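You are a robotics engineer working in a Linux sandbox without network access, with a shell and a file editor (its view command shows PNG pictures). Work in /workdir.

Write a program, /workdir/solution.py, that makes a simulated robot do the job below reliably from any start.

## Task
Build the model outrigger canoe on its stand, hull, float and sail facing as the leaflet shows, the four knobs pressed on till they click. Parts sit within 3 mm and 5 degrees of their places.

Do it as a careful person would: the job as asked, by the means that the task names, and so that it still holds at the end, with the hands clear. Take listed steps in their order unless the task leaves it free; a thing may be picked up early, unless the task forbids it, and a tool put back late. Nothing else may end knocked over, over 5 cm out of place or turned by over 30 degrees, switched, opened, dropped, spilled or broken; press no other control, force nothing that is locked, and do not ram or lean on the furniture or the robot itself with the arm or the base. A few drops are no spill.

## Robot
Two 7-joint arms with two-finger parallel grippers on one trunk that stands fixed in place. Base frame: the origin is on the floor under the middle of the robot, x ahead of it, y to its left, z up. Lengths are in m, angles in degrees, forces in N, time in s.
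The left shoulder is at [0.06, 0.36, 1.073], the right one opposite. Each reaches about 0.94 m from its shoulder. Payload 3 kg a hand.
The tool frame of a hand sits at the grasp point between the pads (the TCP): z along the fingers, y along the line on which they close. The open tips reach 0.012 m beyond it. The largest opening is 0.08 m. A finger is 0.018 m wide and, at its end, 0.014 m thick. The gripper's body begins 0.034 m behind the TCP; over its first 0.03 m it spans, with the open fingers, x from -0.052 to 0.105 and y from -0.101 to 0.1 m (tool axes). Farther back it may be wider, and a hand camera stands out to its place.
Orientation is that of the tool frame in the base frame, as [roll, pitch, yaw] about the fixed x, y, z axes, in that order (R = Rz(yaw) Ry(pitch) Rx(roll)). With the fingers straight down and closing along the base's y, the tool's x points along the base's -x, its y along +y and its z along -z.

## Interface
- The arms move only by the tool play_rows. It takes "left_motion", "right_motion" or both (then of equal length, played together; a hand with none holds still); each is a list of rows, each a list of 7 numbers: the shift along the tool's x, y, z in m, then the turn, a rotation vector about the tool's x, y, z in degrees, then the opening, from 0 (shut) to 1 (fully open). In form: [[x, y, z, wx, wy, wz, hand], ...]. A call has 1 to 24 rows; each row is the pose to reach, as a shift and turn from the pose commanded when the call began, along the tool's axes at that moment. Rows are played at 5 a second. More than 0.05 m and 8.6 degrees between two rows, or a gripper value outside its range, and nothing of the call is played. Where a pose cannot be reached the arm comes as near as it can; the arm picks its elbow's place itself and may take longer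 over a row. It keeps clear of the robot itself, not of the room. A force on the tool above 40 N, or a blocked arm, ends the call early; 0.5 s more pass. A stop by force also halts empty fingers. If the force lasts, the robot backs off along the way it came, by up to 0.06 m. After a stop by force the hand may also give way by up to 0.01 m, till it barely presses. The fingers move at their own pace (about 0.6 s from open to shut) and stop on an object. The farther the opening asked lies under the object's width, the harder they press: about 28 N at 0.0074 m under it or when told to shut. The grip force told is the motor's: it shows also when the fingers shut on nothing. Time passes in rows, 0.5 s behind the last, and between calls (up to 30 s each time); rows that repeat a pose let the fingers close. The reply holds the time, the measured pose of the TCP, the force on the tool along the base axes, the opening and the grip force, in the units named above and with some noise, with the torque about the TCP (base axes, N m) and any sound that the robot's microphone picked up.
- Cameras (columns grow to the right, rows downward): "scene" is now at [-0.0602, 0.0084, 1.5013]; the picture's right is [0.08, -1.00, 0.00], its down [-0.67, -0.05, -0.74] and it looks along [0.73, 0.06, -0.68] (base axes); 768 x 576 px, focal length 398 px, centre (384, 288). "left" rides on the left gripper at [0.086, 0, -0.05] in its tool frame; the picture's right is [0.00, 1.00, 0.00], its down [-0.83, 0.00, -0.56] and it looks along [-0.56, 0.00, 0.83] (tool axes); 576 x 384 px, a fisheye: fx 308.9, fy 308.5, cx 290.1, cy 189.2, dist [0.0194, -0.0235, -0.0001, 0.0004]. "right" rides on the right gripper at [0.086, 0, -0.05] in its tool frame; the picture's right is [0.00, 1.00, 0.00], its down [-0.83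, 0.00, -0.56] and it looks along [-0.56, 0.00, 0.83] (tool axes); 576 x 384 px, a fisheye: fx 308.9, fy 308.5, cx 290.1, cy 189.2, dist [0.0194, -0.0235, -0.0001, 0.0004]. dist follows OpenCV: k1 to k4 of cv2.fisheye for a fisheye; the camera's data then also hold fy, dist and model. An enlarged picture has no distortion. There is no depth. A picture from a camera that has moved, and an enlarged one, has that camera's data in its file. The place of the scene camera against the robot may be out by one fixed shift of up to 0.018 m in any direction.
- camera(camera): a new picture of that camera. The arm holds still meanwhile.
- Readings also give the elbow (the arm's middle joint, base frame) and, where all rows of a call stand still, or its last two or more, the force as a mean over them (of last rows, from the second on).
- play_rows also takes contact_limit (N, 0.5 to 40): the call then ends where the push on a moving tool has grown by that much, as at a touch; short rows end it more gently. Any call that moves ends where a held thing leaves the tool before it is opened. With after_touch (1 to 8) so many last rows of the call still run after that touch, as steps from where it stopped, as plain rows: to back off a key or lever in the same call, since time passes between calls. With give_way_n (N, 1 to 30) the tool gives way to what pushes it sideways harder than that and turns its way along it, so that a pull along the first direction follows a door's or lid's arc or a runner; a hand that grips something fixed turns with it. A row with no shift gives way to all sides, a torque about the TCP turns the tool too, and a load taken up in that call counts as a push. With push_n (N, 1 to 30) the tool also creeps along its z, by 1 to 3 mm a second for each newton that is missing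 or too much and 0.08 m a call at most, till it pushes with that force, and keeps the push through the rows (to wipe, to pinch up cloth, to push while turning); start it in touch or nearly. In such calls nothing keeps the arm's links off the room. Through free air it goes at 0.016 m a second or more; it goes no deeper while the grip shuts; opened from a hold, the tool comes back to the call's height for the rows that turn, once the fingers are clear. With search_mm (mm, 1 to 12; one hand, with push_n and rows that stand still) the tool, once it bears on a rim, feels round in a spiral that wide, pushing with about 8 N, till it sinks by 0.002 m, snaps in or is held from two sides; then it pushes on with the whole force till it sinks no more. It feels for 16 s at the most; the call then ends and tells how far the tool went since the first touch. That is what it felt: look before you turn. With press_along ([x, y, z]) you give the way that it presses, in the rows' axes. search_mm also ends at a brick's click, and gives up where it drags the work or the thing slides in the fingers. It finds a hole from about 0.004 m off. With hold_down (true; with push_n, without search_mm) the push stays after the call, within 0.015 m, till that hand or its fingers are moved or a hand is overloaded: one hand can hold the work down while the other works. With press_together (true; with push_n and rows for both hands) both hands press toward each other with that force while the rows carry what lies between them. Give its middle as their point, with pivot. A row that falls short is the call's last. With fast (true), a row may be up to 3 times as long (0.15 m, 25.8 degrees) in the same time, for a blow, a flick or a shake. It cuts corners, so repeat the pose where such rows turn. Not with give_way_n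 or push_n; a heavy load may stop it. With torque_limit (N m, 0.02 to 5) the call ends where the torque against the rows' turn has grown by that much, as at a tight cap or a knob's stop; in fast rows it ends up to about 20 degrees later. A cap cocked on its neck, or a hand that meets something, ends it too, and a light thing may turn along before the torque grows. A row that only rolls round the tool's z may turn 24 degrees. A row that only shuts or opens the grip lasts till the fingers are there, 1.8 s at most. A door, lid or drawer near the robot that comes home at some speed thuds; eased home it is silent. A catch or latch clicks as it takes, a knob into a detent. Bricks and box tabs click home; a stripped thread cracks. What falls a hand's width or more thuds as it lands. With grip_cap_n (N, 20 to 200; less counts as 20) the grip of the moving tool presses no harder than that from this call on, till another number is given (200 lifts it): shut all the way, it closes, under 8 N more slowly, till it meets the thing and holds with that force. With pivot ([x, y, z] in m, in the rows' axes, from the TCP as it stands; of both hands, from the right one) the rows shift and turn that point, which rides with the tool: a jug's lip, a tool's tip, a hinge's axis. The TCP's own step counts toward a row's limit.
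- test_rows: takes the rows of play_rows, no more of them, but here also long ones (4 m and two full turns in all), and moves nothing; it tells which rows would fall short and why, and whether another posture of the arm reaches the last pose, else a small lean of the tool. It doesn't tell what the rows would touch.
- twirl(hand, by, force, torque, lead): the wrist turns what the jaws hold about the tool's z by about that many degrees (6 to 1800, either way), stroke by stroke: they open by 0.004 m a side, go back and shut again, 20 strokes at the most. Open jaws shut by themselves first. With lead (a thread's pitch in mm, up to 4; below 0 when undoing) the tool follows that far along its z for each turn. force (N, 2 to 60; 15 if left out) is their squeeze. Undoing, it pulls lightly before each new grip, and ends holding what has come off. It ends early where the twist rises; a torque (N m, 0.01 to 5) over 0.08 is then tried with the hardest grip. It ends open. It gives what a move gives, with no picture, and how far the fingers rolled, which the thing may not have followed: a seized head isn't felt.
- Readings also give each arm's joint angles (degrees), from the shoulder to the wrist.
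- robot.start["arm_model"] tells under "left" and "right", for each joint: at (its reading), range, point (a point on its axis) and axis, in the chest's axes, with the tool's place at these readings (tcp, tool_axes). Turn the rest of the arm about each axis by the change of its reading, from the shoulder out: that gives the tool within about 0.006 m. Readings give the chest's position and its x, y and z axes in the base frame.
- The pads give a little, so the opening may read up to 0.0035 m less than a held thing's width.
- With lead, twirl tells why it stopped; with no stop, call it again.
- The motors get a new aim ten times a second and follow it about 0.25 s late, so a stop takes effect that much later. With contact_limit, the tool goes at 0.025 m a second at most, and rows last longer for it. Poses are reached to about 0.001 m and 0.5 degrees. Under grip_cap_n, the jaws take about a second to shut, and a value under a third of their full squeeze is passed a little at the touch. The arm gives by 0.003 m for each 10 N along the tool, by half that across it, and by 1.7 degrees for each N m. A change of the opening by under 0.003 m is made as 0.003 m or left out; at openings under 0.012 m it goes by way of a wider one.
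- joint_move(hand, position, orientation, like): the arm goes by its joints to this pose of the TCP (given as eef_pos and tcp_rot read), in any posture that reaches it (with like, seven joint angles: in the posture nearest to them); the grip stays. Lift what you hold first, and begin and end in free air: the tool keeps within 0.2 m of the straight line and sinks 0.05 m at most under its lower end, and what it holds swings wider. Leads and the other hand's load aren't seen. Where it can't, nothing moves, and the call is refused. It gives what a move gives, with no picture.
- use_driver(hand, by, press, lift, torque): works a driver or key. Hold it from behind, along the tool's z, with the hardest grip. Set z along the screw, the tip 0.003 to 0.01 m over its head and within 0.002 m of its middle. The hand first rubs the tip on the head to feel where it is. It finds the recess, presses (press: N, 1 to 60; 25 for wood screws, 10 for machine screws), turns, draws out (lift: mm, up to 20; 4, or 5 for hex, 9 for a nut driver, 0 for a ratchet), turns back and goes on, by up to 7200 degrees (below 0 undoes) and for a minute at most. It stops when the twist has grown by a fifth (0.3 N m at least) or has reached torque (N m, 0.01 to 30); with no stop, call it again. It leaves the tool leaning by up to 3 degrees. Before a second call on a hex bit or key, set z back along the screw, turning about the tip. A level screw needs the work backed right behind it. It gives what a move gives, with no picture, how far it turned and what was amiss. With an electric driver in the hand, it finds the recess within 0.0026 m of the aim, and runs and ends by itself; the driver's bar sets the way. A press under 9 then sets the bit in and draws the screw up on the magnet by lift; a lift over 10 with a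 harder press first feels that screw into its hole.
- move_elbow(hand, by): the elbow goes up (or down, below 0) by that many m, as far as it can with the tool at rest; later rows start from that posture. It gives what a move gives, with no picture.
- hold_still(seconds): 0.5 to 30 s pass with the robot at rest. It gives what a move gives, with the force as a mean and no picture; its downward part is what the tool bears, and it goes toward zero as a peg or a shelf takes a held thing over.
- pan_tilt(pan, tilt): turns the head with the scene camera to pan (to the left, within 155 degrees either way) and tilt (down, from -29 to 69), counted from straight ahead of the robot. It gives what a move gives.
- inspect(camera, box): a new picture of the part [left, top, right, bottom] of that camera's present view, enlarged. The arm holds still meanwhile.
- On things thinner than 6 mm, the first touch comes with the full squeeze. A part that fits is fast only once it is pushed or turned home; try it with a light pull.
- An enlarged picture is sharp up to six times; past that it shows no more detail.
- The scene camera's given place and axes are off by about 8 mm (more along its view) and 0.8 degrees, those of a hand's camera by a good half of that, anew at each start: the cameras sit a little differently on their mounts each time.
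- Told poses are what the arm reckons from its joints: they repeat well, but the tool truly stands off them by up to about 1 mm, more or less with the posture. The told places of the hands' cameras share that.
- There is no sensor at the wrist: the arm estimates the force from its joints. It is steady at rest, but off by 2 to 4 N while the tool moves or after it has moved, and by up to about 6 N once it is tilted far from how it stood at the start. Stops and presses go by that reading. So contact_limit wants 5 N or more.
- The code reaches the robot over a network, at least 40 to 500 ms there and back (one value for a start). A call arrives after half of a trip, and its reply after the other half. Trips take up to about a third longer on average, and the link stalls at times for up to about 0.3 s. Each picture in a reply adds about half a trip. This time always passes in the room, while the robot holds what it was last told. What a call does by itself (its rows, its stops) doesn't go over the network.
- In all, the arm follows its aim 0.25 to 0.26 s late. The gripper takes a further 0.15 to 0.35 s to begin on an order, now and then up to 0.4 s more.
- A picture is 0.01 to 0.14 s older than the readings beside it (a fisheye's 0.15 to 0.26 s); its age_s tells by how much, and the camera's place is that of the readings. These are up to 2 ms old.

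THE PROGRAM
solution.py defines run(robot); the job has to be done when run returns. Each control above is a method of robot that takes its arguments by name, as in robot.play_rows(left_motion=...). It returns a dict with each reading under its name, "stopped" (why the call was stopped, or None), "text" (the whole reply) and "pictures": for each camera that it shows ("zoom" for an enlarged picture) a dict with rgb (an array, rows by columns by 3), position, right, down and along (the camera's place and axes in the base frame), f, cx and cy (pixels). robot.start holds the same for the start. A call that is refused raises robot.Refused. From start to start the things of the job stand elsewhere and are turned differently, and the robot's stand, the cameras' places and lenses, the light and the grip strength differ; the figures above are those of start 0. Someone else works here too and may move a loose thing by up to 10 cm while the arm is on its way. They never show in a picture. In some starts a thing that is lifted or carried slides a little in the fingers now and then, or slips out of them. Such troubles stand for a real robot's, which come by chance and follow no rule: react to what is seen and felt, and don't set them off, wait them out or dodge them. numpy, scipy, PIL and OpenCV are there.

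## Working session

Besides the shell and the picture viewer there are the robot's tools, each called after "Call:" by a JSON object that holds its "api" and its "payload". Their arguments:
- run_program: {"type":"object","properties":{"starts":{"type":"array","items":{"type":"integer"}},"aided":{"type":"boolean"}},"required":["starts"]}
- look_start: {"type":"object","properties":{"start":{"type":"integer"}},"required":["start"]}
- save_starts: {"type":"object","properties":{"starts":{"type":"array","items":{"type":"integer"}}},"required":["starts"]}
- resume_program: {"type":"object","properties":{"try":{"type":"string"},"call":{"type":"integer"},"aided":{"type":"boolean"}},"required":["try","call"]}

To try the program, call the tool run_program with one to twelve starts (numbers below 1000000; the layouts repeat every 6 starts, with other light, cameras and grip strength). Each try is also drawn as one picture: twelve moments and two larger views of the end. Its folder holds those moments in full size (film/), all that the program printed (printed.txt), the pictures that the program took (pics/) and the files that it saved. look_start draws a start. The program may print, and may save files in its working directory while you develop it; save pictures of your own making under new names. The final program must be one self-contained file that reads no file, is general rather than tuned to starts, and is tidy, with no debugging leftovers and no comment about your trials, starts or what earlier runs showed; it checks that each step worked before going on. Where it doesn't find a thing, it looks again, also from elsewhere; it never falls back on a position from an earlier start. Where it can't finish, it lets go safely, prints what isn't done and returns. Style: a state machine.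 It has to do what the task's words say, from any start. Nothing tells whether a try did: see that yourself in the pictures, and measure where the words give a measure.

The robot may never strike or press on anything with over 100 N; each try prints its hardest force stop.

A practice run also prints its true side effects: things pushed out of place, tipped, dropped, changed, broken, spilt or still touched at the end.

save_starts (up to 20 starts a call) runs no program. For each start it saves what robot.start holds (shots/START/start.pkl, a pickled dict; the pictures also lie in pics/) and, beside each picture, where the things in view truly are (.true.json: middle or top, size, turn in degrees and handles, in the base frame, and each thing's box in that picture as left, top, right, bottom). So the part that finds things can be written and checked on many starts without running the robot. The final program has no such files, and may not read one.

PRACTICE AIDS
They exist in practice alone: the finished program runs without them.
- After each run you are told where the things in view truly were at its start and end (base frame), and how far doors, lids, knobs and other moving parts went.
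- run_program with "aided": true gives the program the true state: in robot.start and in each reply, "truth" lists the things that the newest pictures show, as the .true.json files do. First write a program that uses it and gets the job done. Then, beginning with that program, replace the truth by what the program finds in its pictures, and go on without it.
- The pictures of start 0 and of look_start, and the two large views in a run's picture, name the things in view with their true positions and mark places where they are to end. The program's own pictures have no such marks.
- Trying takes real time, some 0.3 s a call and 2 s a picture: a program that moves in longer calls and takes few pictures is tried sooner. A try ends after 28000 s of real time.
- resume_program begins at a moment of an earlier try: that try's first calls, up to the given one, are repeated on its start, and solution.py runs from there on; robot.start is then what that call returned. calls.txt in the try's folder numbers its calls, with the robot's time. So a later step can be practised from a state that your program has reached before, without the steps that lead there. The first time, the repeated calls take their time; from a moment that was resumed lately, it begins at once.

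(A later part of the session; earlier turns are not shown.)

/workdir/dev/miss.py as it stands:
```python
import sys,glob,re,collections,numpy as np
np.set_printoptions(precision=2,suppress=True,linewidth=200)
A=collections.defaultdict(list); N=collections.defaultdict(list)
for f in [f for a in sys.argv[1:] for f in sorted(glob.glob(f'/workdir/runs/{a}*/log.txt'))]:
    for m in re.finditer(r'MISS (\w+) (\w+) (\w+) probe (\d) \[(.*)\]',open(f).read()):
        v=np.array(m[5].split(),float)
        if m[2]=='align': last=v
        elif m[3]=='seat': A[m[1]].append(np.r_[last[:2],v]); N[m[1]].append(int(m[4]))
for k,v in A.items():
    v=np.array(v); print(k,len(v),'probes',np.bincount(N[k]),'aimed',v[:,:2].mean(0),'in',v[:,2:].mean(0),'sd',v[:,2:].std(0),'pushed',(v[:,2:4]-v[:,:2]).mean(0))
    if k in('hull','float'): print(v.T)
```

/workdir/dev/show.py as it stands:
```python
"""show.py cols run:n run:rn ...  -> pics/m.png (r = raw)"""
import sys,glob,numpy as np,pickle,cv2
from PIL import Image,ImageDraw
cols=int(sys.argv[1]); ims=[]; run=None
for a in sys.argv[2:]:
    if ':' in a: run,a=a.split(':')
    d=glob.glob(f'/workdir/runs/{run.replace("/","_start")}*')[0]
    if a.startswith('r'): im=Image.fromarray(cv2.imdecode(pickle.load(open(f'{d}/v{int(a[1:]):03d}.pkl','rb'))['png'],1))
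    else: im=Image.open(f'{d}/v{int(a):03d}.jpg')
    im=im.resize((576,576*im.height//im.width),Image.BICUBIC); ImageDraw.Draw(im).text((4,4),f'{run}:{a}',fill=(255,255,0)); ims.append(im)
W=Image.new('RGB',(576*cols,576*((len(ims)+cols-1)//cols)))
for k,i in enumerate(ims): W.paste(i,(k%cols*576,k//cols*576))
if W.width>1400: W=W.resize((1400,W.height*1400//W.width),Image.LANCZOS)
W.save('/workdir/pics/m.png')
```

View /workdir/pics/m.png

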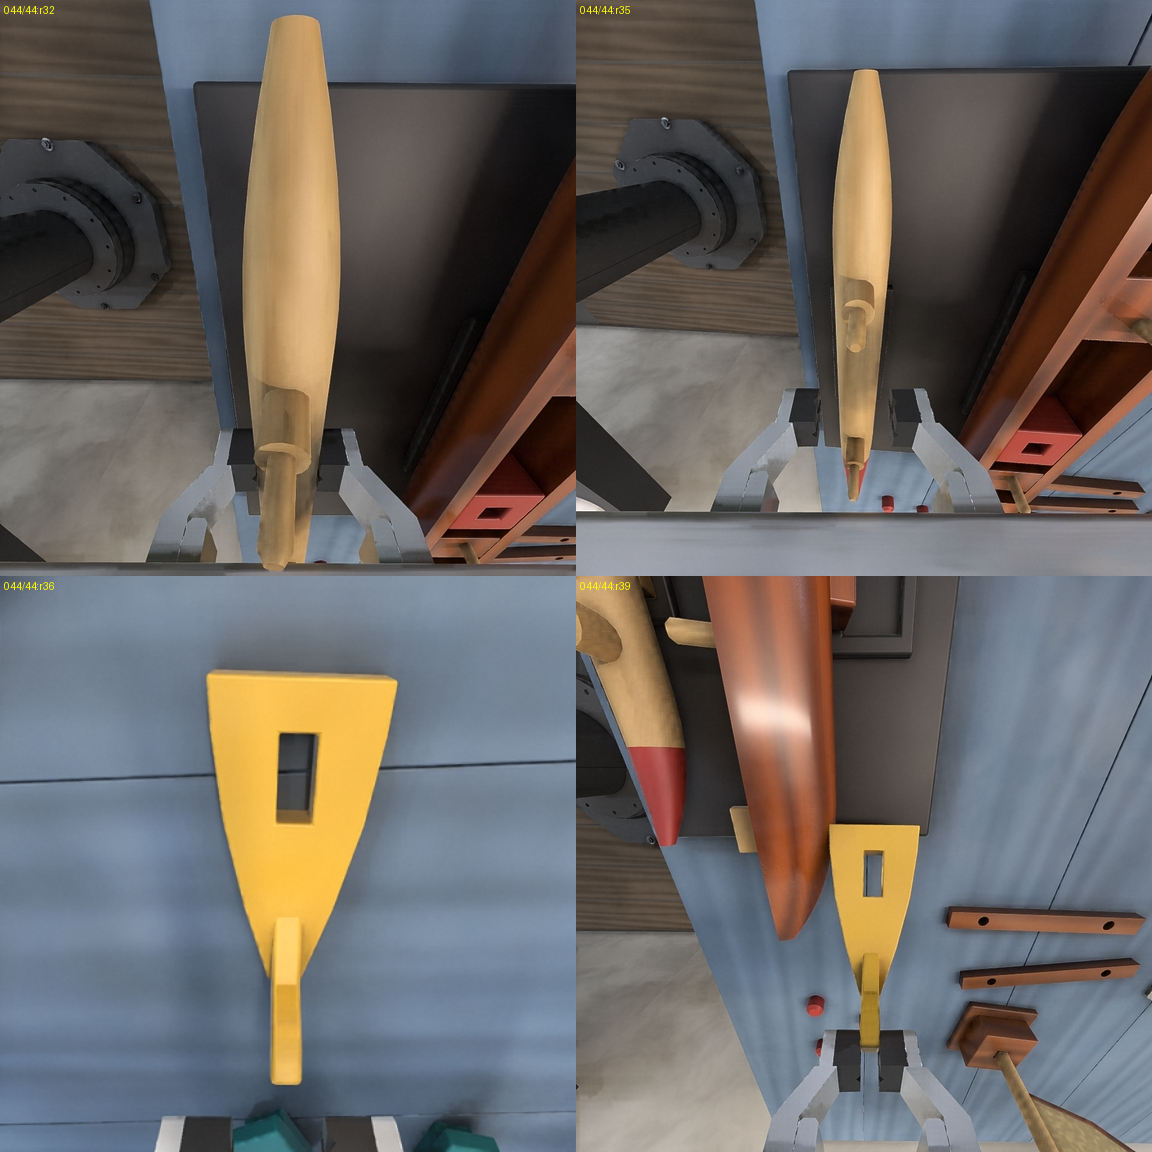

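```bash
cd /workdir && cat > dev/slides.py <<'EOF'
import re,glob,sys
import numpy as np
for f in sorted(glob.glob('runs/0[2-9]*_start*/log.txt')):
    state='';w0=None;ws=[]
    for line in open(f):
        if line.startswith('=='): state=line.split('(')[0][3:].strip()
        m=re.match(r'c\d+ .* w ([\d.]+) g (\d+)',line)
        if m: ws.append(float(m[1]))
        m=re.match(r'\s+fit (\w+) q ([\d.]+) p ([\d.]+) c [\d.]+ n \d+ d \[(.*?)\]',line)
        if m and state.split()[0] in('bring','align','enter','put_down','hold_up') and m[1] in state+' ' and float(m[2])>0.7:
            d=np.array(m[4].split(),float)
            if np.abs(d[:3]).max()>3 or np.abs(d[3:]).max()>3:
                print(f.split('/')[1],state,m[1],m[2],d,ws[-6:])
EOF
python3 dev/slides.py | cut -c1-170 | tail -70
```

```text
035_start24 align sail sail 0.83 [ 0.51 -1.02  3.09  0.06  0.06  0.24] [11.6, 12.0, 12.0, 12.0, 12.0, 12.0]
035_start24 enter sail sail 0.83 [ 1.43 -3.17  4.61 -1.17 -0.56  0.26] [12.0, 12.0, 12.0, 12.0, 12.0, 12.0]
035_start28 bring bow seat seat 0.79 [-0.14  1.88  1.07  4.64  0.37 -0.28] [47.1, 47.1, 47.1, 47.1, 47.1, 47.1]
035_start28 align sail sail 0.76 [ 0.55  1.17 -3.07  0.79 -0.44 -0.33] [31.9, 11.6, 12.0, 12.0, 12.0, 12.0]
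036_start31 bring stern knob of the float knob 0.78 [-0.58 -0.43 -0.62 -3.43  6.   -0.08] [28.1, 14.4, 14.4, 14.4, 14.4, 14.4]
036_start32 bring stern knob of the hull hull 0.82 [-4.47  0.32 -0.56 -0.01 -0.49  0.64] [28.1, 15.2, 15.2, 15.2, 15.2, 15.2]
036_start32 bring bow knob of the float float 0.74 [-5.15 -0.2  -0.48 -0.14  0.14  0.92] [28.1, 28.1, 15.2, 15.2, 15.2, 15.2]
036_start32 bring sail sail 0.79 [-2.74 -6.5  -0.01 -1.39  0.62 -0.57] [31.8, 11.8, 11.8, 11.8, 11.8, 11.8]
036_start32 bring sail sail 0.73 [-2.96 -7.11  2.7  -1.35  0.56 -1.78] [31.8, 11.8, 11.8, 11.8, 11.8, 11.8]
036_start32 enter sail sail 0.79 [-1.53 -3.9  12.28 -1.49  0.56 -0.37] [11.8, 11.8, 11.8, 11.8, 11.8, 11.8]
036_start33 enter stern seat seat 0.84 [-0.6   5.47 -1.28 23.38  0.51  1.07] [47.1, 47.1, 47.1, 47.1, 47.1, 47.1]
036_start33 bring sail sail 0.73 [ 1.16 -4.03 12.12 -0.56 -0.07  0.53] [32.0, 11.6, 11.9, 11.9, 11.9, 11.9]
036_start33 align sail sail 0.73 [-1.78 -3.64  2.14 -1.08  0.51 -0.18] [11.9, 11.9, 11.9, 11.9, 11.9, 11.9]
036_start33 align sail sail 0.72 [ 1.26 -2.63 12.64 -0.77 -0.38  1.15] [11.9, 11.9, 11.9, 11.9, 11.9, 11.8]
036_start33 enter sail sail 0.73 [-0.35  3.63  0.75  1.14  0.13 -0.13] [11.8, 11.8, 11.8, 11.8, 11.8, 11.8]
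036_start33 enter sail sail 0.73 [ 0.09  2.48  3.63  0.97  0.06 -0.19] [11.8, 11.8, 11.8, 11.8, 11.8, 11.8]
036_start33 bring sail sail 0.75 [ 1.88 -0.84  3.26 -0.1  -0.49 -0.15] [11.8, 11.8, 11.8, 11.8, 11.8, 11.8]
036_start33 align sail sail 0.75 [ 0.94 -1.55  4.14 -0.43 -0.28 -0.22] [11.8, 11.8, 11.8, 11.8, 11.8, 11.8]
036_start33 enter sail sail 0.75 [ 1.48 -4.45 12.8  -1.5  -0.5   0.63] [11.8, 11.8, 11.8, 11.8, 11.8, 11.8]
038_start25 enter stern seat seat 0.82 [-0.02  0.29 -3.11  1.65  0.   -0.04] [47.4, 47.4, 47.0, 47.0, 47.0, 47.0]
038_start25 enter stern seat seat 0.82 [-0.11  0.68 -3.31  1.91  0.24  0.26] [47.4, 47.4, 47.0, 47.0, 47.0, 47.0]
038_start25 bring sail sail 0.72 [ 0.82 -2.25  7.92 -0.17  0.04 -0.45] [31.8, 11.8, 11.8, 11.8, 11.8, 11.8]
038_start25 align sail sail 0.71 [-2.68  3.99  0.4   1.2   0.81  0.54] [11.8, 11.8, 11.8, 11.8, 11.8, 11.8]
038_start25 align sail sail 0.71 [-2.73  4.    1.    1.46  0.98  0.61] [11.8, 11.8, 11.8, 11.8, 11.8, 11.8]
038_start25 align sail sail 0.72 [-2.83  4.62  0.58  1.42  0.89  0.28] [11.8, 11.8, 11.8, 11.8, 11.8, 11.8]
038_start34 bring sail sail 0.71 [-0.87 -1.13  4.22  0.37 -0.17 -0.82] [32.0, 32.0, 11.5, 12.0, 12.0, 12.0]
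038_start34 align sail sail 0.72 [-1.08 -1.33  4.41 -0.22  0.21  0.42] [32.0, 11.5, 12.0, 12.0, 12.0, 12.0]
038_start34 align sail sail 0.76 [ 2.98  3.42  0.14  0.97 -0.86  0.07] [11.5, 12.0, 12.0, 12.0, 12.0, 12.0]
038_start34 align sail sail 0.76 [-1.18 -1.6   5.53  0.24 -0.08  0.29] [11.5, 12.0, 12.0, 12.0, 12.0, 12.0]
038_start34 enter sail sail 0.76 [ 2.79  4.36  0.46  1.35 -0.82 -0.94] [12.0, 12.0, 12.0, 12.0, 12.0, 12.0]
038_start34 enter sail sail 0.76 [ 3.03  5.01  1.13  1.8  -1.05 -0.96] [12.0, 12.0, 12.0, 12.0, 12.0, 12.0]
041_start3 bring bow seat seat 0.73 [0.18 1.88 1.08 3.8  0.01 0.04] [47.0, 47.0, 47.0, 47.0, 47.0, 47.0]
041_start3 bring stern knob of the hull hull 0.84 [-5.22  0.34 -0.71  0.04 -0.15  0.68] [14.6, 14.6, 14.6, 14.6, 14.6, 14.6]
041_start3 bring bow knob of the float float 0.72 [-3.52  0.44 -0.41 -0.03 -0.    0.39] [14.9, 14.9, 14.9, 14.9, 14.9, 14.9]
041_start3 align bow knob of the float knob 0.78 [-0.07 -0.16 -0.63 -2.57  4.07 -0.01] [14.9, 14.9, 14.9, 14.9, 14.9, 14.9]
041_start3 enter bow knob of the float knob 0.79 [ 0.68  0.22  0.69  2.96 -5.23 -0.03] [14.9, 14.9, 14.9, 14.9, 14.9, 14.9]
041_start4 bring bow seat seat 0.71 [ 0.09  1.53  0.88  3.36 -0.04  0.11] [59.7, 47.1, 47.1, 47.1, 47.1, 47.1]
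041_start4 bring bow seat seat 0.73 [ 0.2   1.86  1.06  3.93 -0.38  0.68] [59.7, 47.1, 47.1, 47.1, 47.1, 47.1]
041_start4 align bow seat seat 0.80 [-0.06 -1.61 -0.85 -3.93  0.08 -0.13] [47.1, 47.1, 47.1, 47.1, 47.1, 47.1]
041_start5 put_down float float 0.85 [ 4.34 -3.38 -0.13  0.27 -0.53  5.73] [10.7, 10.7, 10.7, 10.7, 10.7, 10.7]
044_start40 bring stern knob of the hull knob 0.73 [-2.59 -1.45 -2.18  2.13 -3.81 -0.02] [27.9, 15.0, 15.0, 15.0, 14.6, 14.6]
044_start40 bring stern knob of the hull knob 0.90 [-4.21 -2.37 -0.86  3.65 -6.53 -0.06] [27.9, 15.0, 15.0, 15.0, 14.6, 14.6]
044_start42 bring sail sail 0.83 [ 2.44  4.63  0.36  1.35 -0.71 -0.1 ] [32.0, 32.0, 11.6, 12.0, 12.0, 12.0]
044_start44 bring float float 0.90 [ 1.06  0.17 -0.49  0.32 -3.8  -0.16] [22.7, 22.7, 22.7, 22.7, 22.7, 22.7]
044_start44 bring bow cover cover 0.87 [  1.64 -14.97 -30.46 -24.42  -1.61  -0.64] [19.6, 7.9, 7.9, 7.0, 7.0, 7.2]
044_start45 align float float 0.86 [-1.75  0.24  0.01 -0.45  5.57  0.07] [22.4, 22.3, 22.2, 22.2, 22.2, 22.2]
044_start45 enter bow knob of the float knob 0.73 [-1.15 -1.05  1.41  1.52 -3.41  0.03] [14.7, 14.6, 14.6, 14.6, 14.6, 14.6]
```

```bash
cd /workdir && python3 dev/slides.py | grep -v "sail sail\|knob" | cut -c1-170 | head -70; cat > dev/widths.py <<'EOF'
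import re,glob,sys
import numpy as np
for f in sorted(glob.glob('runs/0[2-9]*_start*/log.txt')):
    state='';last=None
    for line in open(f):
        if line.startswith('=='): state=line.split('(')[0][3:].strip()
        m=re.match(r'(c\d+) .* w ([\d.]+) g (\d+)',line)
        if m:
            w,g=float(m[2]),int(m[3])
            if last and g>15 and last[1]>15 and w>2 and abs(w-last[0])>=0.45 and state.split()[0] in('bring','put_down','hold_aside') and last[0]>2:
                print(f.split('/')[1],state,m[1],last[0],w)
            last=w,g
EOF
python3 dev/widths.py | grep -v sail | tail -60
```

```text
035_start28 bring bow seat seat 0.79 [-0.14  1.88  1.07  4.64  0.37 -0.28] [47.1, 47.1, 47.1, 47.1, 47.1, 47.1]
036_start33 enter stern seat seat 0.84 [-0.6   5.47 -1.28 23.38  0.51  1.07] [47.1, 47.1, 47.1, 47.1, 47.1, 47.1]
038_start25 enter stern seat seat 0.82 [-0.02  0.29 -3.11  1.65  0.   -0.04] [47.4, 47.4, 47.0, 47.0, 47.0, 47.0]
038_start25 enter stern seat seat 0.82 [-0.11  0.68 -3.31  1.91  0.24  0.26] [47.4, 47.4, 47.0, 47.0, 47.0, 47.0]
041_start3 bring bow seat seat 0.73 [0.18 1.88 1.08 3.8  0.01 0.04] [47.0, 47.0, 47.0, 47.0, 47.0, 47.0]
041_start4 bring bow seat seat 0.71 [ 0.09  1.53  0.88  3.36 -0.04  0.11] [59.7, 47.1, 47.1, 47.1, 47.1, 47.1]
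041_start4 bring bow seat seat 0.73 [ 0.2   1.86  1.06  3.93 -0.38  0.68] [59.7, 47.1, 47.1, 47.1, 47.1, 47.1]
041_start4 align bow seat seat 0.80 [-0.06 -1.61 -0.85 -3.93  0.08 -0.13] [47.1, 47.1, 47.1, 47.1, 47.1, 47.1]
041_start5 put_down float float 0.85 [ 4.34 -3.38 -0.13  0.27 -0.53  5.73] [10.7, 10.7, 10.7, 10.7, 10.7, 10.7]
044_start44 bring float float 0.90 [ 1.06  0.17 -0.49  0.32 -3.8  -0.16] [22.7, 22.7, 22.7, 22.7, 22.7, 22.7]
044_start44 bring bow cover cover 0.87 [  1.64 -14.97 -30.46 -24.42  -1.61  -0.64] [19.6, 7.9, 7.9, 7.0, 7.0, 7.2]
044_start45 align float float 0.86 [-1.75  0.24  0.01 -0.45  5.57  0.07] [22.4, 22.3, 22.2, 22.2, 22.2, 22.2]
025_start0 bring bow knob of the hull c253 15.3 14.8
038_start26 put_down hull c49 20.4 19.4
039_start30 bring bow cover c243 7.5 6.8
040_start0 bring bow seat c219 47.3 46.8
044_start44 bring bow cover c195 7.9 7.0
```

```bash
cd /workdir && grep -n -B22 -A6 "fingers shut on 0 mm" runs/044_start38/log.txt | cut -c1-170; echo; grep -n -B8 -A6 "fell short" runs/044_start37/log.txt | cut -c1-170; python3 dev/miss.py 044 | tail -30
```

```text
116-c93 161.5 play_rows r 2  [672.7  26.7 790. ] yaw 89 F [0.6 1.3 2.3] w 60.0 g 0 j3 4 j7 -54 ey -0.21 
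117-c94 162.8 play_rows r 2  [672.8  25.7 778.9] yaw 88 F [-0.1  2.3  2.7] w 60.0 g 0 j3 4 j7 -54 ey -0.21 
118-c95 164.8 play_rows r 2  [672.5  25.7 778.1] yaw 88 F [0.  2.  2.8] w 48.0 g 38 j3 4 j7 -54 ey -0.21 
119-c96 166.2 play_rows r 3  [673.   26.6 798.3] yaw 88 F [ 1.9  2.7 -2.9] w 48.0 g 39 j3 4 j7 -54 ey -0.21 
120-c98 view 19 right f=233
121-   fit hull q 0.86 p 0.87 c 0.35 n 519 d [ 0.26 -0.37  0.68  0.2  -0.37  0.18] at [673.5  27.  760.1] -91.3 [-0.7 -0.2]
122-== hold_aside hull (call 98, 42s cpu)
123-c99 173.1 play_rows r 12  [ 632.1 -162.9  815.5] yaw 89 F [ 1.3  2.5 -1.4] w 48.0 g 39 j3 3 j7 -69 ey -0.29 
124-c100 175.2 play_rows r 7  [ 605.3 -294.5  812.9] yaw 90 F [ 1.6  2.6 -2.3] w 48.0 g 39 j3 2 j7 -81 ey -0.34 
125-== slide_stand hull (call 100, 44s cpu)
126-c101 178.1 play_rows l 6  [574.3 358.4 982.6] yaw -35 F [-0.7  0.5  0.6] w 45.2 g 0 j3 9 j7 -34 ey 0.36 
127-c102 180.0 play_rows l 6  [698.8 168.5 915.1] yaw -70 F [-0.1  1.3 -1.3] w 45.2 g 0 j3 16 j7 -46 ey 0.33 
128-c103 181.6 joint_move l   [698.9 169.1 915. ] yaw -69 F [0.3 0.6 0.8] w 45.2 g 0 j3 1 j7 -53 ey 0.29 
129-c104 183.5 play_rows l 5  [761.   72.5 815.6] yaw -87 F [ 1.5 -0.3 -1.1] w 45.2 g 0 j3 4 j7 -62 ey 0.25 
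130-c106 view 20 left f=264
131-   fit stand q 0.32 p 0.31 c 0.66 n 722 d [-18.55   4.46  -0.03   0.    -0.02   0.19] at [793.   80.3 740. ] -86.5 [-0. -0.]
132-c107 186.7 play_rows l 1  [742.2  77.3 796.4] yaw -87 F [1.  1.6 1.4] w 45.2 g 0 j3 5 j7 -62 ey 0.25 
133-c109 view 21 left f=260
134-   fit stand q 0.33 p 0.29 c 0.62 n 633 d [-0.1   1.74  0.03  0.01 -0.01  0.43] at [792.9  82.1 740. ] -86.1 [-0. -0.]
135-c110 189.9 play_rows l 2  [742.9  78.2 783. ] yaw -86 F [-0.1  1.1  0. ] w 45.2 g 0 j3 4 j7 -61 ey 0.25 
136-c111 191.2 play_rows l 3  [742.   78.7 770.9] yaw -86 F [0.6 2.2 0.3] w 45.2 g 0 j3 5 j7 -61 ey 0.25 
137-c112 192.8 play_rows l 2  [742.   78.7 770.8] yaw -86 F [0.6 2.2 0.3] w 0.0 g 30 j3 4 j7 -61 ey 0.25 
138:SAY Trouble: the fingers shut on 0 mm, not on the stand
139-== recover hull (call 112, 46s cpu)
140-c113 194.6 play_rows l 5  [742.3  79.1 810.8] yaw -86 F [ 2.2  0.3 -0.4] w 0.0 g 30 j3 5 j7 -61 ey 0.26 
141-c114 196.3 play_rows r 5  [ 605.9 -293.9  853.2] yaw 90 F [ 0.9  0.5 -2.3] w 48.0 g 39 j3 2 j7 -81 ey -0.34 
142-== put_down hull (call 114, 46s cpu)
143-c115 210.5 play_rows l 6  [683.9 174.  935.5] yaw -69 F [-0.5  0.1  0.8] w 0.0 g 30 j3 3 j7 -52 ey 0.30 
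144-c116 212.6 play_rows l 6  [567.3 360.9 992. ] yaw -35 F [-0.2 -0.4 -1.3] w 0.0 g 31 j3 -6 j7 -34 ey 0.36 

1062-   fit sail q 0.65 p 0.69 c 0.95 n 403 d [ 1.32  1.35  0.64  0.21 -0.28  1.51] at [ 582.4 -147.1  912.4] 139.9 [-1.1 -0.6]
1063-== bring sail (call 795, 228s cpu)
1064-c796 1154.6 play_rows r 3  [ 528.9 -209.2  920.3] yaw 50 F [-2.  -1.4  0.2] w 31.4 g 0 j3 -7 j7 -164 ey -0.35 
1065-c797 1155.8 play_rows r 3  [ 529.4 -208.3  937.9] yaw 49 F [-1.6 -0.7  0.4] w 31.4 g 0 j3 -3 j7 -145 ey -0.34 
1066-c798 1157.0 play_rows r 3  [ 529.1 -208.5  955.1] yaw 49 F [-2.  -1.9  0. ] w 31.4 g 0 j3 1 j7 -99 ey -0.34 
1067-c799 1158.1 play_rows r 3  [ 529.1 -209.2  971.9] yaw 49 F [-1.4 -1.1  1.2] w 31.4 g 0 j3 6 j7 -45 ey -0.34 
1068-c800 1159.1 play_rows r 6  [ 528.9 -209.   978. ] yaw 49 F [-1.  -0.2  0.1] w 31.4 g 0 j3 7 j7 -38 ey -0.34 right hand out of reach, approached as far as the arm can
1069-c801 1159.8 play_rows r 1  [ 528.9 -208.4  971.7] yaw 49 F [-0.3 -2.1 -0.1] w 31.4 g 0 j3 6 j7 -46 ey -0.34 
1070:SAY Trouble: the right arm was stopped: it fell short
1071-== recover sail (call 801, 228s cpu)
1072-c802 1161.4 play_rows r 5  [ 529.  -208.  1011.9] yaw 49 F [-1.2 -1.4 -0.2] w 31.4 g 0 j3 6 j7 -44 ey -0.35 
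1073-== bring sail (call 802, 228s cpu)
1074-c803 1163.7 play_rows r 6  [ 456.7 -309.9 1038. ] yaw 16 F [-0.1  0.9 -0.5] w 31.4 g 0 j3 7 j7 -13 ey -0.35 
1075-c804 1164.8 play_rows r 3  [ 420.2 -359.4 1049. ] yaw -0 F [-0.8 -0.2 -0.6] w 31.4 g 0 j3 6 j7 -3 ey -0.34 
1076-c805 1168.7 play_rows l 12  [ 703.7  -24.3 1054.6] yaw -45 F [-0.3 -1.1 -1.1] w 12.0 g 40 j3 -13 j7 -18 ey 0.21 
hull 12 probes [11  1] aimed [-0.37 -0.01] in [-0.33 -0.06  0.38] sd [0.24 0.28 0.66] pushed [ 0.04 -0.04]
[[-0.07 -0.15 -0.58 -0.49 -0.46 -0.6  -0.39 -0.42 -0.15 -0.54 -0.18 -0.42]
 [-0.24 -0.04  0.06 -0.15  0.3  -0.13 -0.07  0.23  0.23 -0.05  0.05 -0.36]
 [ 0.05  0.06 -0.71 -0.36 -0.27 -0.59 -0.35 -0.4  -0.07 -0.29 -0.37 -0.62]
 [-0.13  0.05 -0.05  0.27  0.31 -0.14  0.06 -0.06 -0.72  0.31 -0.34 -0.26]
 [ 0.41  0.39  0.    0.25  0.61  0.14 -0.48  0.11  2.37  0.56  0.23 -0.02]]
float 12 probes [12] aimed [-0.58  0.12] in [-0.76  0.18  0.55] sd [0.61 0.3  0.74] pushed [-0.19  0.06]
[[-0.6  -0.32 -0.91 -0.73 -0.64 -0.73 -0.67 -1.01 -0.57 -0.31 -0.29 -0.12]
 [ 0.27  0.48  0.31  0.36  0.17  0.2  -0.07 -0.29 -0.25  0.02  0.4  -0.15]
 [-0.44 -0.44 -0.42 -0.36 -0.49 -1.35 -1.15 -2.37 -0.76 -0.5   0.05 -0.93]
 [ 0.75  0.02  0.5   0.31  0.16  0.09 -0.11  0.37 -0.19 -0.18  0.53 -0.14]
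 [ 1.48  0.36  0.44  0.49  0.18 -0.35  1.28  0.95  0.31 -0.12  2.06 -0.52]]
cover 22 probes [21  1] aimed [ 0.04 -0.03] in [ 0.15 -0.01  7.42] sd [0.24 0.31 0.45] pushed [0.1  0.02]
seat 22 probes [22] aimed [-0.02  0.04] in [0.34 0.09 6.69] sd [0.37 0.23 0.37] pushed [0.36 0.05]
boom 22 probes [22] aimed [0.03 0.04] in [-0.03  0.09 13.99] sd [0.28 0.24 0.45] pushed [-0.06  0.05]
knob 44 probes [42  2] aimed [-0.38  0.05] in [-0.65  0.08  4.2 ] sd [0.45 0.26 0.43] pushed [-0.27  0.03]
sail 11 probes [11] aimed [-0.03 -0.03] in [-0.13  0.03 21.14] sd [0.26 0.19 0.39] pushed [-0.11  0.07]
```

```bash
cd /workdir && python3 dev/show.py 2 044/38:20 21 && sed -n 1,30p runs/044_start38/log.txt | grep -i "stand" ; sed -n 142,215p runs/044_start38/log.txt | grep -v "^c" | cut -c1-170; grep -h "fit stand" runs/04[34]*/log.txt | awk '{print $4}' | sort -n | head -20 | tr '\n' ' '
```

```text
    stand [812.  76. 751.] -87 0 None 
== put_down hull (call 114, 46s cpu)
   fit hull q 0.88 p 0.88 c 0.42 n 518 d [ 0.01  0.12  0.02  0.15 -0.09 -0.21] at [ 750.5 -399.6  760.3] 179.9 [-0.1 -0.2]
== look_again hull (call 127, 70s cpu)
   fit hull q 0.85 p 0.83 c 0.61 n 527 d [ 1.03  1.02 -0.01 -0.   -0.1  -0.11] at [ 751.1 -398.2  740. ] 179.9 [-0.1  0. ]
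== review hull (call 129, 71s cpu)
    stand [789. 153. 751.] -87 0 None 
    hull [ 751. -398.  772.] 180 0 None 
    leaflet [1035.   14.  872.] -91 0 None 
    holder [ 803. -246.  756.] -9 0 None 
    sail [ 861. -255.  859.] 171 1 None 
    float [674. 502. 772.] 0 0 None 
    cover [895. 451. 763.] 29 0 None 
    cover [789. 364. 763.] 177 0 None 
    seat [661. 367. 749.] 115 0 None 
    seat [650. 298. 749.] -107 0 None 
    boom [ 806. -116.  745.] -2 0 None 
    boom [ 831. -168.  745.] 6 0 None 
    knob [ 626. -274.  747.] -1 0 None 
    knob [ 625. -209.  747.] -43 0 None 
    knob [ 675. -232.  747.] 97 0 None 
    knob [ 710. -278.  747.] 115 0 None 
    table 0.74 0.525110678164864 -0.5392605541218145 0.6944323160558031
== choose hull (call 145, 79s cpu)
== pick hull (call 145, 83s cpu)
   fit hull q 0.88 p 0.86 c 0.66 n 516 d [-0.16 -0.29  0.04 -0.   -0.07 -0.02] at [ 751.  -398.5  740. ] 179.9 [-0.2  0. ]
   fit hull q 0.88 p 0.86 c 0.59 n 546 d [-0.29  0.04 -0.08 -0.   -0.05  0.03] at [ 750.7 -398.5  740. ] 179.9 [-0.2  0. ]
   fit hull q 0.88 p 0.89 c 0.37 n 523 d [-0.14  0.6   0.36  0.78 -0.05 -0.03] at [ 750.9 -398.8  759.4] 180.0 [-0.3 -0.7]
== hold_aside hull (call 159, 94s cpu)
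== slide_stand hull (call 162, 104s cpu)
0.32 0.33 0.51 0.55 0.55 0.55 0.55 0.56 0.56 0.57 0.57 0.58 0.59 0.59 0.59 0.59 0.60 0.62 0.62 0.63 
```

View /workdir/pics/m.png

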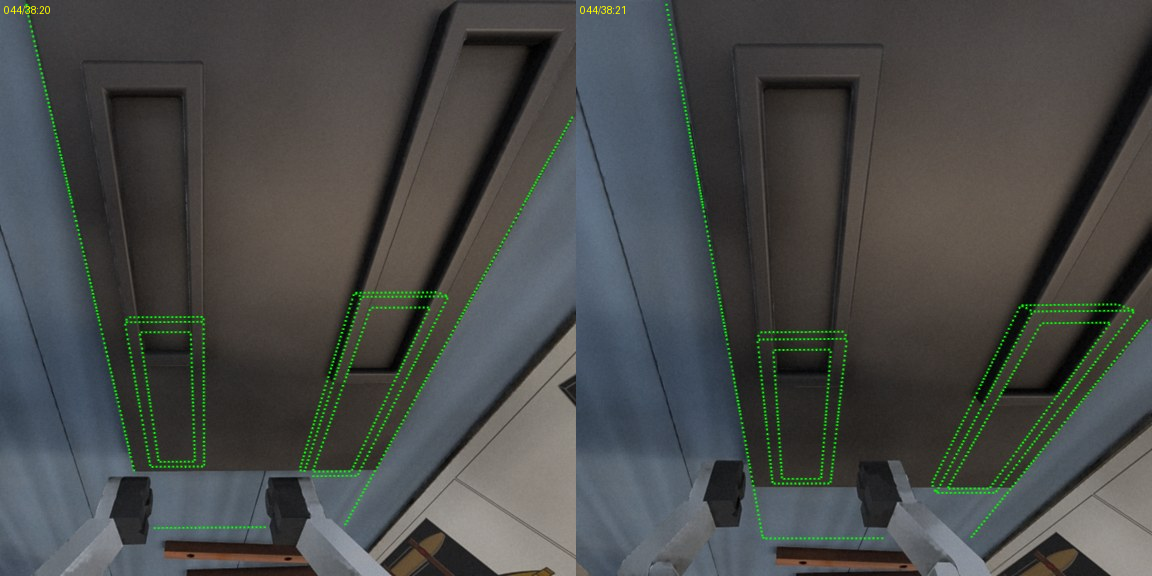

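```bash
cd /workdir && cat src/70_sight.py
```

```text
# ------------------------------------------------------------ finding things

ROUGH = dict(stand=(5, 2), hull=(5, 2), float=(6, 2), leaflet=(12, 3), sail=(4, 4))
FACES = [frame(rotation=turn(axis, degrees))
         for axis, degrees in (('x', 0), ('x', 90), ('x', -90), ('x', 180), ('y', 90), ('y', -90))]


def sight(view, thing, spread, scene):
    return locate(view, thing.shape, thing.pose, spread, scene)


def convincing(fit):
    return fit.quality > 0.5 and fit.colour > 0.15 and fit.quality + fit.colour / 2 > 0.9


def rank(fit):
    return fit.merit + 0.5 * fit.colour + 0.1 * np.log(fit.points + 1)


def on_table(kind, mm=None, degrees=None, sag=0.05):
    """How far a thing that stands on the table may be off after a rough look."""
    mm, degrees = ROUGH.get(kind, (4, 5)) if mm is None else (mm, degrees)
    lean, sag = (1.5, 1) if kind == 'sail' else (0.03, sag)
    return spread_of([mm, mm, sag], [lean, lean, degrees])


def anyhow(thing, mm):
    """How far a thing that lies anyhow may be off: it rolls most easily about its long axis."""
    shape, axes = thing.shape, thing.pose[:3, :3]
    variance = shape.cloud.var(0)
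    degrees = np.minimum(mm * MM / np.sqrt(variance.sum() - variance) / DEG, 12)
    return spread_of(mm, degrees, axes, -axes @ shape.cloud.mean(0))


def leeway(thing, closely=False):
    if thing.astray:
        return anyhow(thing, 0.7 if closely else 1.5)
    return on_table(thing.kind, 1, 1, sag=0.7) if closely else on_table(thing.kind)


class Poll:
    """What the colours in some views say on the pose of one more thing of a kind, upright or tumbled."""

    def __init__(self, room, views, kind, tumbled):
        self.room, self.views, self.kind, self.tumbled = room, views, kind, tumbled
        self.shape, self.random = SHAPES[kind], np.random.default_rng(0)
        self.body, self.taken = self.shape.paint[0][1], cKDTree(np.r_[cloud_of(room.things), [(9, 9, 9)]])
        self.votes = [[self._votes(view, colour) for colour, _ in self.shape.paint] for view in views]

    def _votes(self, view, colour):
        """Known things have no say; where a thing may lie on them, only those of a like colour have none."""
        known = view.silhouette(self.room.scene(), ALIKE[colour] if self.tumbled else COLOURS)
        fringe = 3 + 2 * int(1.5 * MM * view.scale(view.onto_height(view.centre, self.room.height)[0]))
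        blind = cv2.dilate(known | view.silhouette(view.covers), np.ones((fringe, fringe)))
        return colour_votes(view, colour, blind > 0)

    def on_top(self, points, margin=0.0):
        """Which points lie over the table top, in front of the leaflet or beside it."""
        room, (x, y) = self.room, points.T[:2]
        over = (x > room.front - margin) & (x < 1.1 + margin) & (y > room.right - margin) & (y < room.left + margin)
        for leaflet in room.all('leaflet'):
            local = carry(inverse(leaflet.pose), points)
            over &= (local[:, 1] < margin - 0.1) | (np.abs(local[:, 0]) > 0.22)
        return over

    def possible(self, poses):
        """Which poses lie on the table and clear of known things. The leaflet and the stand face the robot."""
        room, middles = self.room, carry_each(poses, self.shape.middle[None])[:, 0]
        facing = (poses[:, 0, 1] > 0.6) | (self.kind not in ('leaflet', 'stand'))
        if self.kind == 'leaflet':
            return facing & self.on_top(middles, 0.02)
        x, _, z = carry_each(poses, self.shape.extremes[::1 + len(self.shape.extremes) // 24]).T
        clear = self.taken.query(middles, distance_upper_bound=0.02)[0] > (4 if self.tumbled else 12) * MM
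        return (facing & clear & self.on_top(middles) & (x.max(0) < 1.12)
                & (x.min(0) > room.front - 0.04 - 0.06 * self.tumbled) & (z.min(0) > room.height - 3 * MM))

    def scores(self, poses):
        """The mean vote on each pose."""
        votes = [vote[view.at(view.project(carry_each(poses, points)))]
                 for view, votes in zip(self.views, self.votes) for (_, points), vote in zip(self.shape.paint, votes)]
        return np.concatenate(votes, 1).mean(1)

    def shaken(self, poses, size):
        """The poses moved at random, so that their points move by about this size."""
        variance, free = self.body.var(0), self.tumbled
        shifts, turns = self.random.normal(size=(2, len(poses), 3))
        turns *= np.minimum(size / np.sqrt(variance.sum() - variance), 0.35)
        turns = np.einsum('nij,nj->ni', poses[:, :3, :3], turns) * (free, free, 1)
        shaken = poses.copy()
        shaken[:, :3, :3] = Rotation.from_rotvec(turns).as_matrix() @ poses[:, :3, :3]
        shaken[:, :3, 3] += size * shifts * (1, 1, free) + (poses - shaken)[:, :3, :3] @ self.body.mean(0)
        return shaken

    def trials(self, face, count):
        """Poses on this face that put some point of the shape on a pixel of its colour."""
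        random, height, batches = self.random, self.room.height, [np.zeros((0, 4, 4))]
        for view, votes in zip(self.views, self.votes):
            seeds = np.argwhere(votes[0] > 0)[:, ::-1]
            seeds = seeds[self.on_top(view.onto_height(seeds, height), 0.6 if self.kind == 'leaflet' else 0.03)]
            if len(seeds) < 12:
                continue
            poses = np.tile(face, (count, 1, 1))
            poses[:, :3] = Rotation.from_rotvec(np.outer(random.uniform(0, 2 * np.pi, count), UP)).as_matrix() @ face[:3]
            poses = self.shaken(poses, 6 * MM * self.tumbled)
            rise = 0.065 * self.tumbled * random.random(count) ** 3
            poses[:, 2, 3] += height + rise - lowest(poses, self.shape.extremes)
            points = np.einsum('nij,nj->ni', poses[:, :3, :3], random.choice(self.body, count)) + poses[:, :3, 3]
            poses[:, :2, 3] += (view.onto_height(random.choice(seeds, count), points[:, 2:]) - points)[:, :2]
            batches.append(poses)
        return np.concatenate(batches)

    def spot(self, face, count):
        """The best few (score, pose) on about this face, by ever finer random trials."""
        poses, radius = self.trials(face, 11000 // len(self.views)), self.shape.radius
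        sizes = np.geomspace(0.12 * radius, 0.5 * MM, 8) if self.tumbled else np.array([0.12, 0.06, 0.03]) * radius
        for size in [*sizes, 0]:
            poses = poses[self.possible(poses)]
            scores, best = self.scores(poses), []
            marks, left = carry_each(poses, self.body[:8]).reshape(-1, 24), scores.copy()
            while len(best) < (count if not size else 8 if self.tumbled else 24) and left.max(initial=0) > 0:
                best.append(left.argmax())
                left[np.abs(marks - marks[best[-1]]).mean(1) < 0.08 * radius] = 0
            if not size or not best:
                return list(zip(scores[best], poses[best]))
            poses = np.r_[poses[best], self.shaken(np.repeat(poses[best], 2400 // len(best), 0), size)]

    def spots(self, count=3):
        """Rough poses on all the faces on which the thing may rest, the best first."""
        faces = [face for face in FACES if np.ptp(self.shape.corners @ face[2, :3]) < 0.1] if self.tumbled else FACES[:1]
        spots = [spot for face in faces for spot in self.spot(face, count)]
        return [pose for _, pose in sorted(spots, key=lambda spot: -spot[0])]


def search(room, view, kind):
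    """The best match in the view for one more upright thing of this kind, or None."""
    if kind == 'sail':
        poses = [holder.pose @ flat(0, 0, 7.5 * MM, yaw) for holder in room.all('holder') for yaw in (0, 90, 180, 270)]
    else:
        poses = Poll(room, [view], kind, tumbled=False).spots()
    if kind == 'hull':
        poses += [pose @ flat(0, 0, 0, 180) for pose in poses]
    spread = on_table(kind) if kind == 'sail' else on_table(kind, 3 + 30 * SHAPES[kind].radius, 5)
    fits = [sight(view, Thing(kind, pose), spread, room.scene()) for pose in poses]
    fits = [fit for fit in fits if convincing(fit) or (kind == 'leaflet' and fit.colour > 0.4)]
    return max(fits, key=rank, default=None)


def take_stock(room, views, kinds):
    """Add to the room those missing things of these kinds that the views show upright."""
    for kind in kinds:
        while kind in room.missing():
            fits = [fit for fit in (search(room, view, kind) for view in views) if fit]
            if not fits:
                break
            room.things.append(Thing(kind, max(fits, key=rank).pose))


def confirm(room, views):
    """Follow the stand if it has been moved, and forget the things that the views show to be gone."""
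    stand = room.the('stand')
    for mm, degrees in ((5, 2), (15, 5), (45, 12)):
        fit = max((sight(view, stand, on_table('stand', mm, degrees), room.scene(stand)) for view in views), key=rank)
        if convincing(fit):
            if apart(fit.pose, stand.pose)[0] > 4 * MM:
                room.shift(stand, fit.pose)
            break
    for thing in room.others(*room.built(), *room.all('leaflet')):
        scene, points = room.scene(thing), carry(thing.pose, thing.shape.paint[0][1])
        clear = [view for view in views if np.mean(view.inside(view.project(points)) & ~view.hidden(points, scene)) > 0.6]
        if clear and not any(convincing(sight(view, thing, leeway(thing), scene)) for view in clear):
            room.things.remove(thing)


def leads(room, views, kind):
    """A few points at which the views suggest a missing part."""
    fits = sorted(filter(None, (search(room, view, kind) for view in views)), key=rank, reverse=True)
    poses = [fit.pose for fit in fits] + Poll(room, views, kind, tumbled=True).spots()
    points = []
    for point in (carry(pose, SHAPES[kind].middle) for pose in poses):
        if all(np.linalg.norm((point - other)[:2]) > 0.03 + SHAPES[kind].radius / 2 for other in points):
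            points.append(point)
    return points[:2]


def recognise(room, views, kind):
    """The part of this kind that close views from several sides show, however it lies; or None."""
    shape, scene, fits = SHAPES[kind], room.scene(), []
    for tumbled in (False, True)[kind == 'sail':]:
        for pose in Poll(room, views, kind, tumbled).spots(2):
            for _ in range(2):
                spread = anyhow(Thing(kind, pose), 2) if tumbled else on_table(kind)
                fit = refine([(view, shape) for view in views], pose, pose, spread, scene)
                pose = fit.pose
            fit.colour = np.mean([colour_match(view, shape, pose, scene) for view in views])
            if not room.overlaps(Thing(kind, pose)):
                fits.append((fit.merit + 0.03 * (not tumbled), fit))
    merit, fit = max(fits, key=lambda pair: pair[0], default=(0, None))
    if merit < 0.62:
        return None
    if kind == 'boom' and fit.pose[2, 2] < 0:
        fit.pose = fit.pose @ frame(2 * shape.middle, turn('x', 180))
    thing = Thing(kind, fit.pose, astray=True)
    room.settle(thing)
    return thing


def measure_table(room, views):
    """The edges of the table top. The wall stands at its right edge."""
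    points = []
    for view in views:
        top = (view.colours['table'] & (view.silhouette(view.covers) == 0)).astype(np.uint8)
        count, labels = cv2.connectedComponents(cv2.morphologyEx(top, cv2.MORPH_OPEN, np.ones((9, 9))))
        patches = [np.argwhere(labels == label)[::5, ::-1] for label in range(1, count)]
        patches = [view.onto_height(patch, room.height) for patch in patches if len(patch) > 1000]
        points += [patch for patch in patches if 0.55 < np.median(patch[:, 0]) < 1.0]
    if not points:
        raise Lost('the table is not in sight')
    points = np.concatenate(points)
    points = points[points[:, 0] < 1.0]
    strips = [[points[np.rint(points[:, axis] / 0.02) == number, 1 - axis] for number in numbers]
              for axis, numbers in ((1, range(-20, 28)), (0, range(29, 45)))]
    along, across = (np.array([(strip.min(), strip.max()) for strip in group if len(strip)]) for group in strips)
    room.front, (room.right, room.left) = np.percentile(along[:, 0], 60), np.median(across, 0)
```

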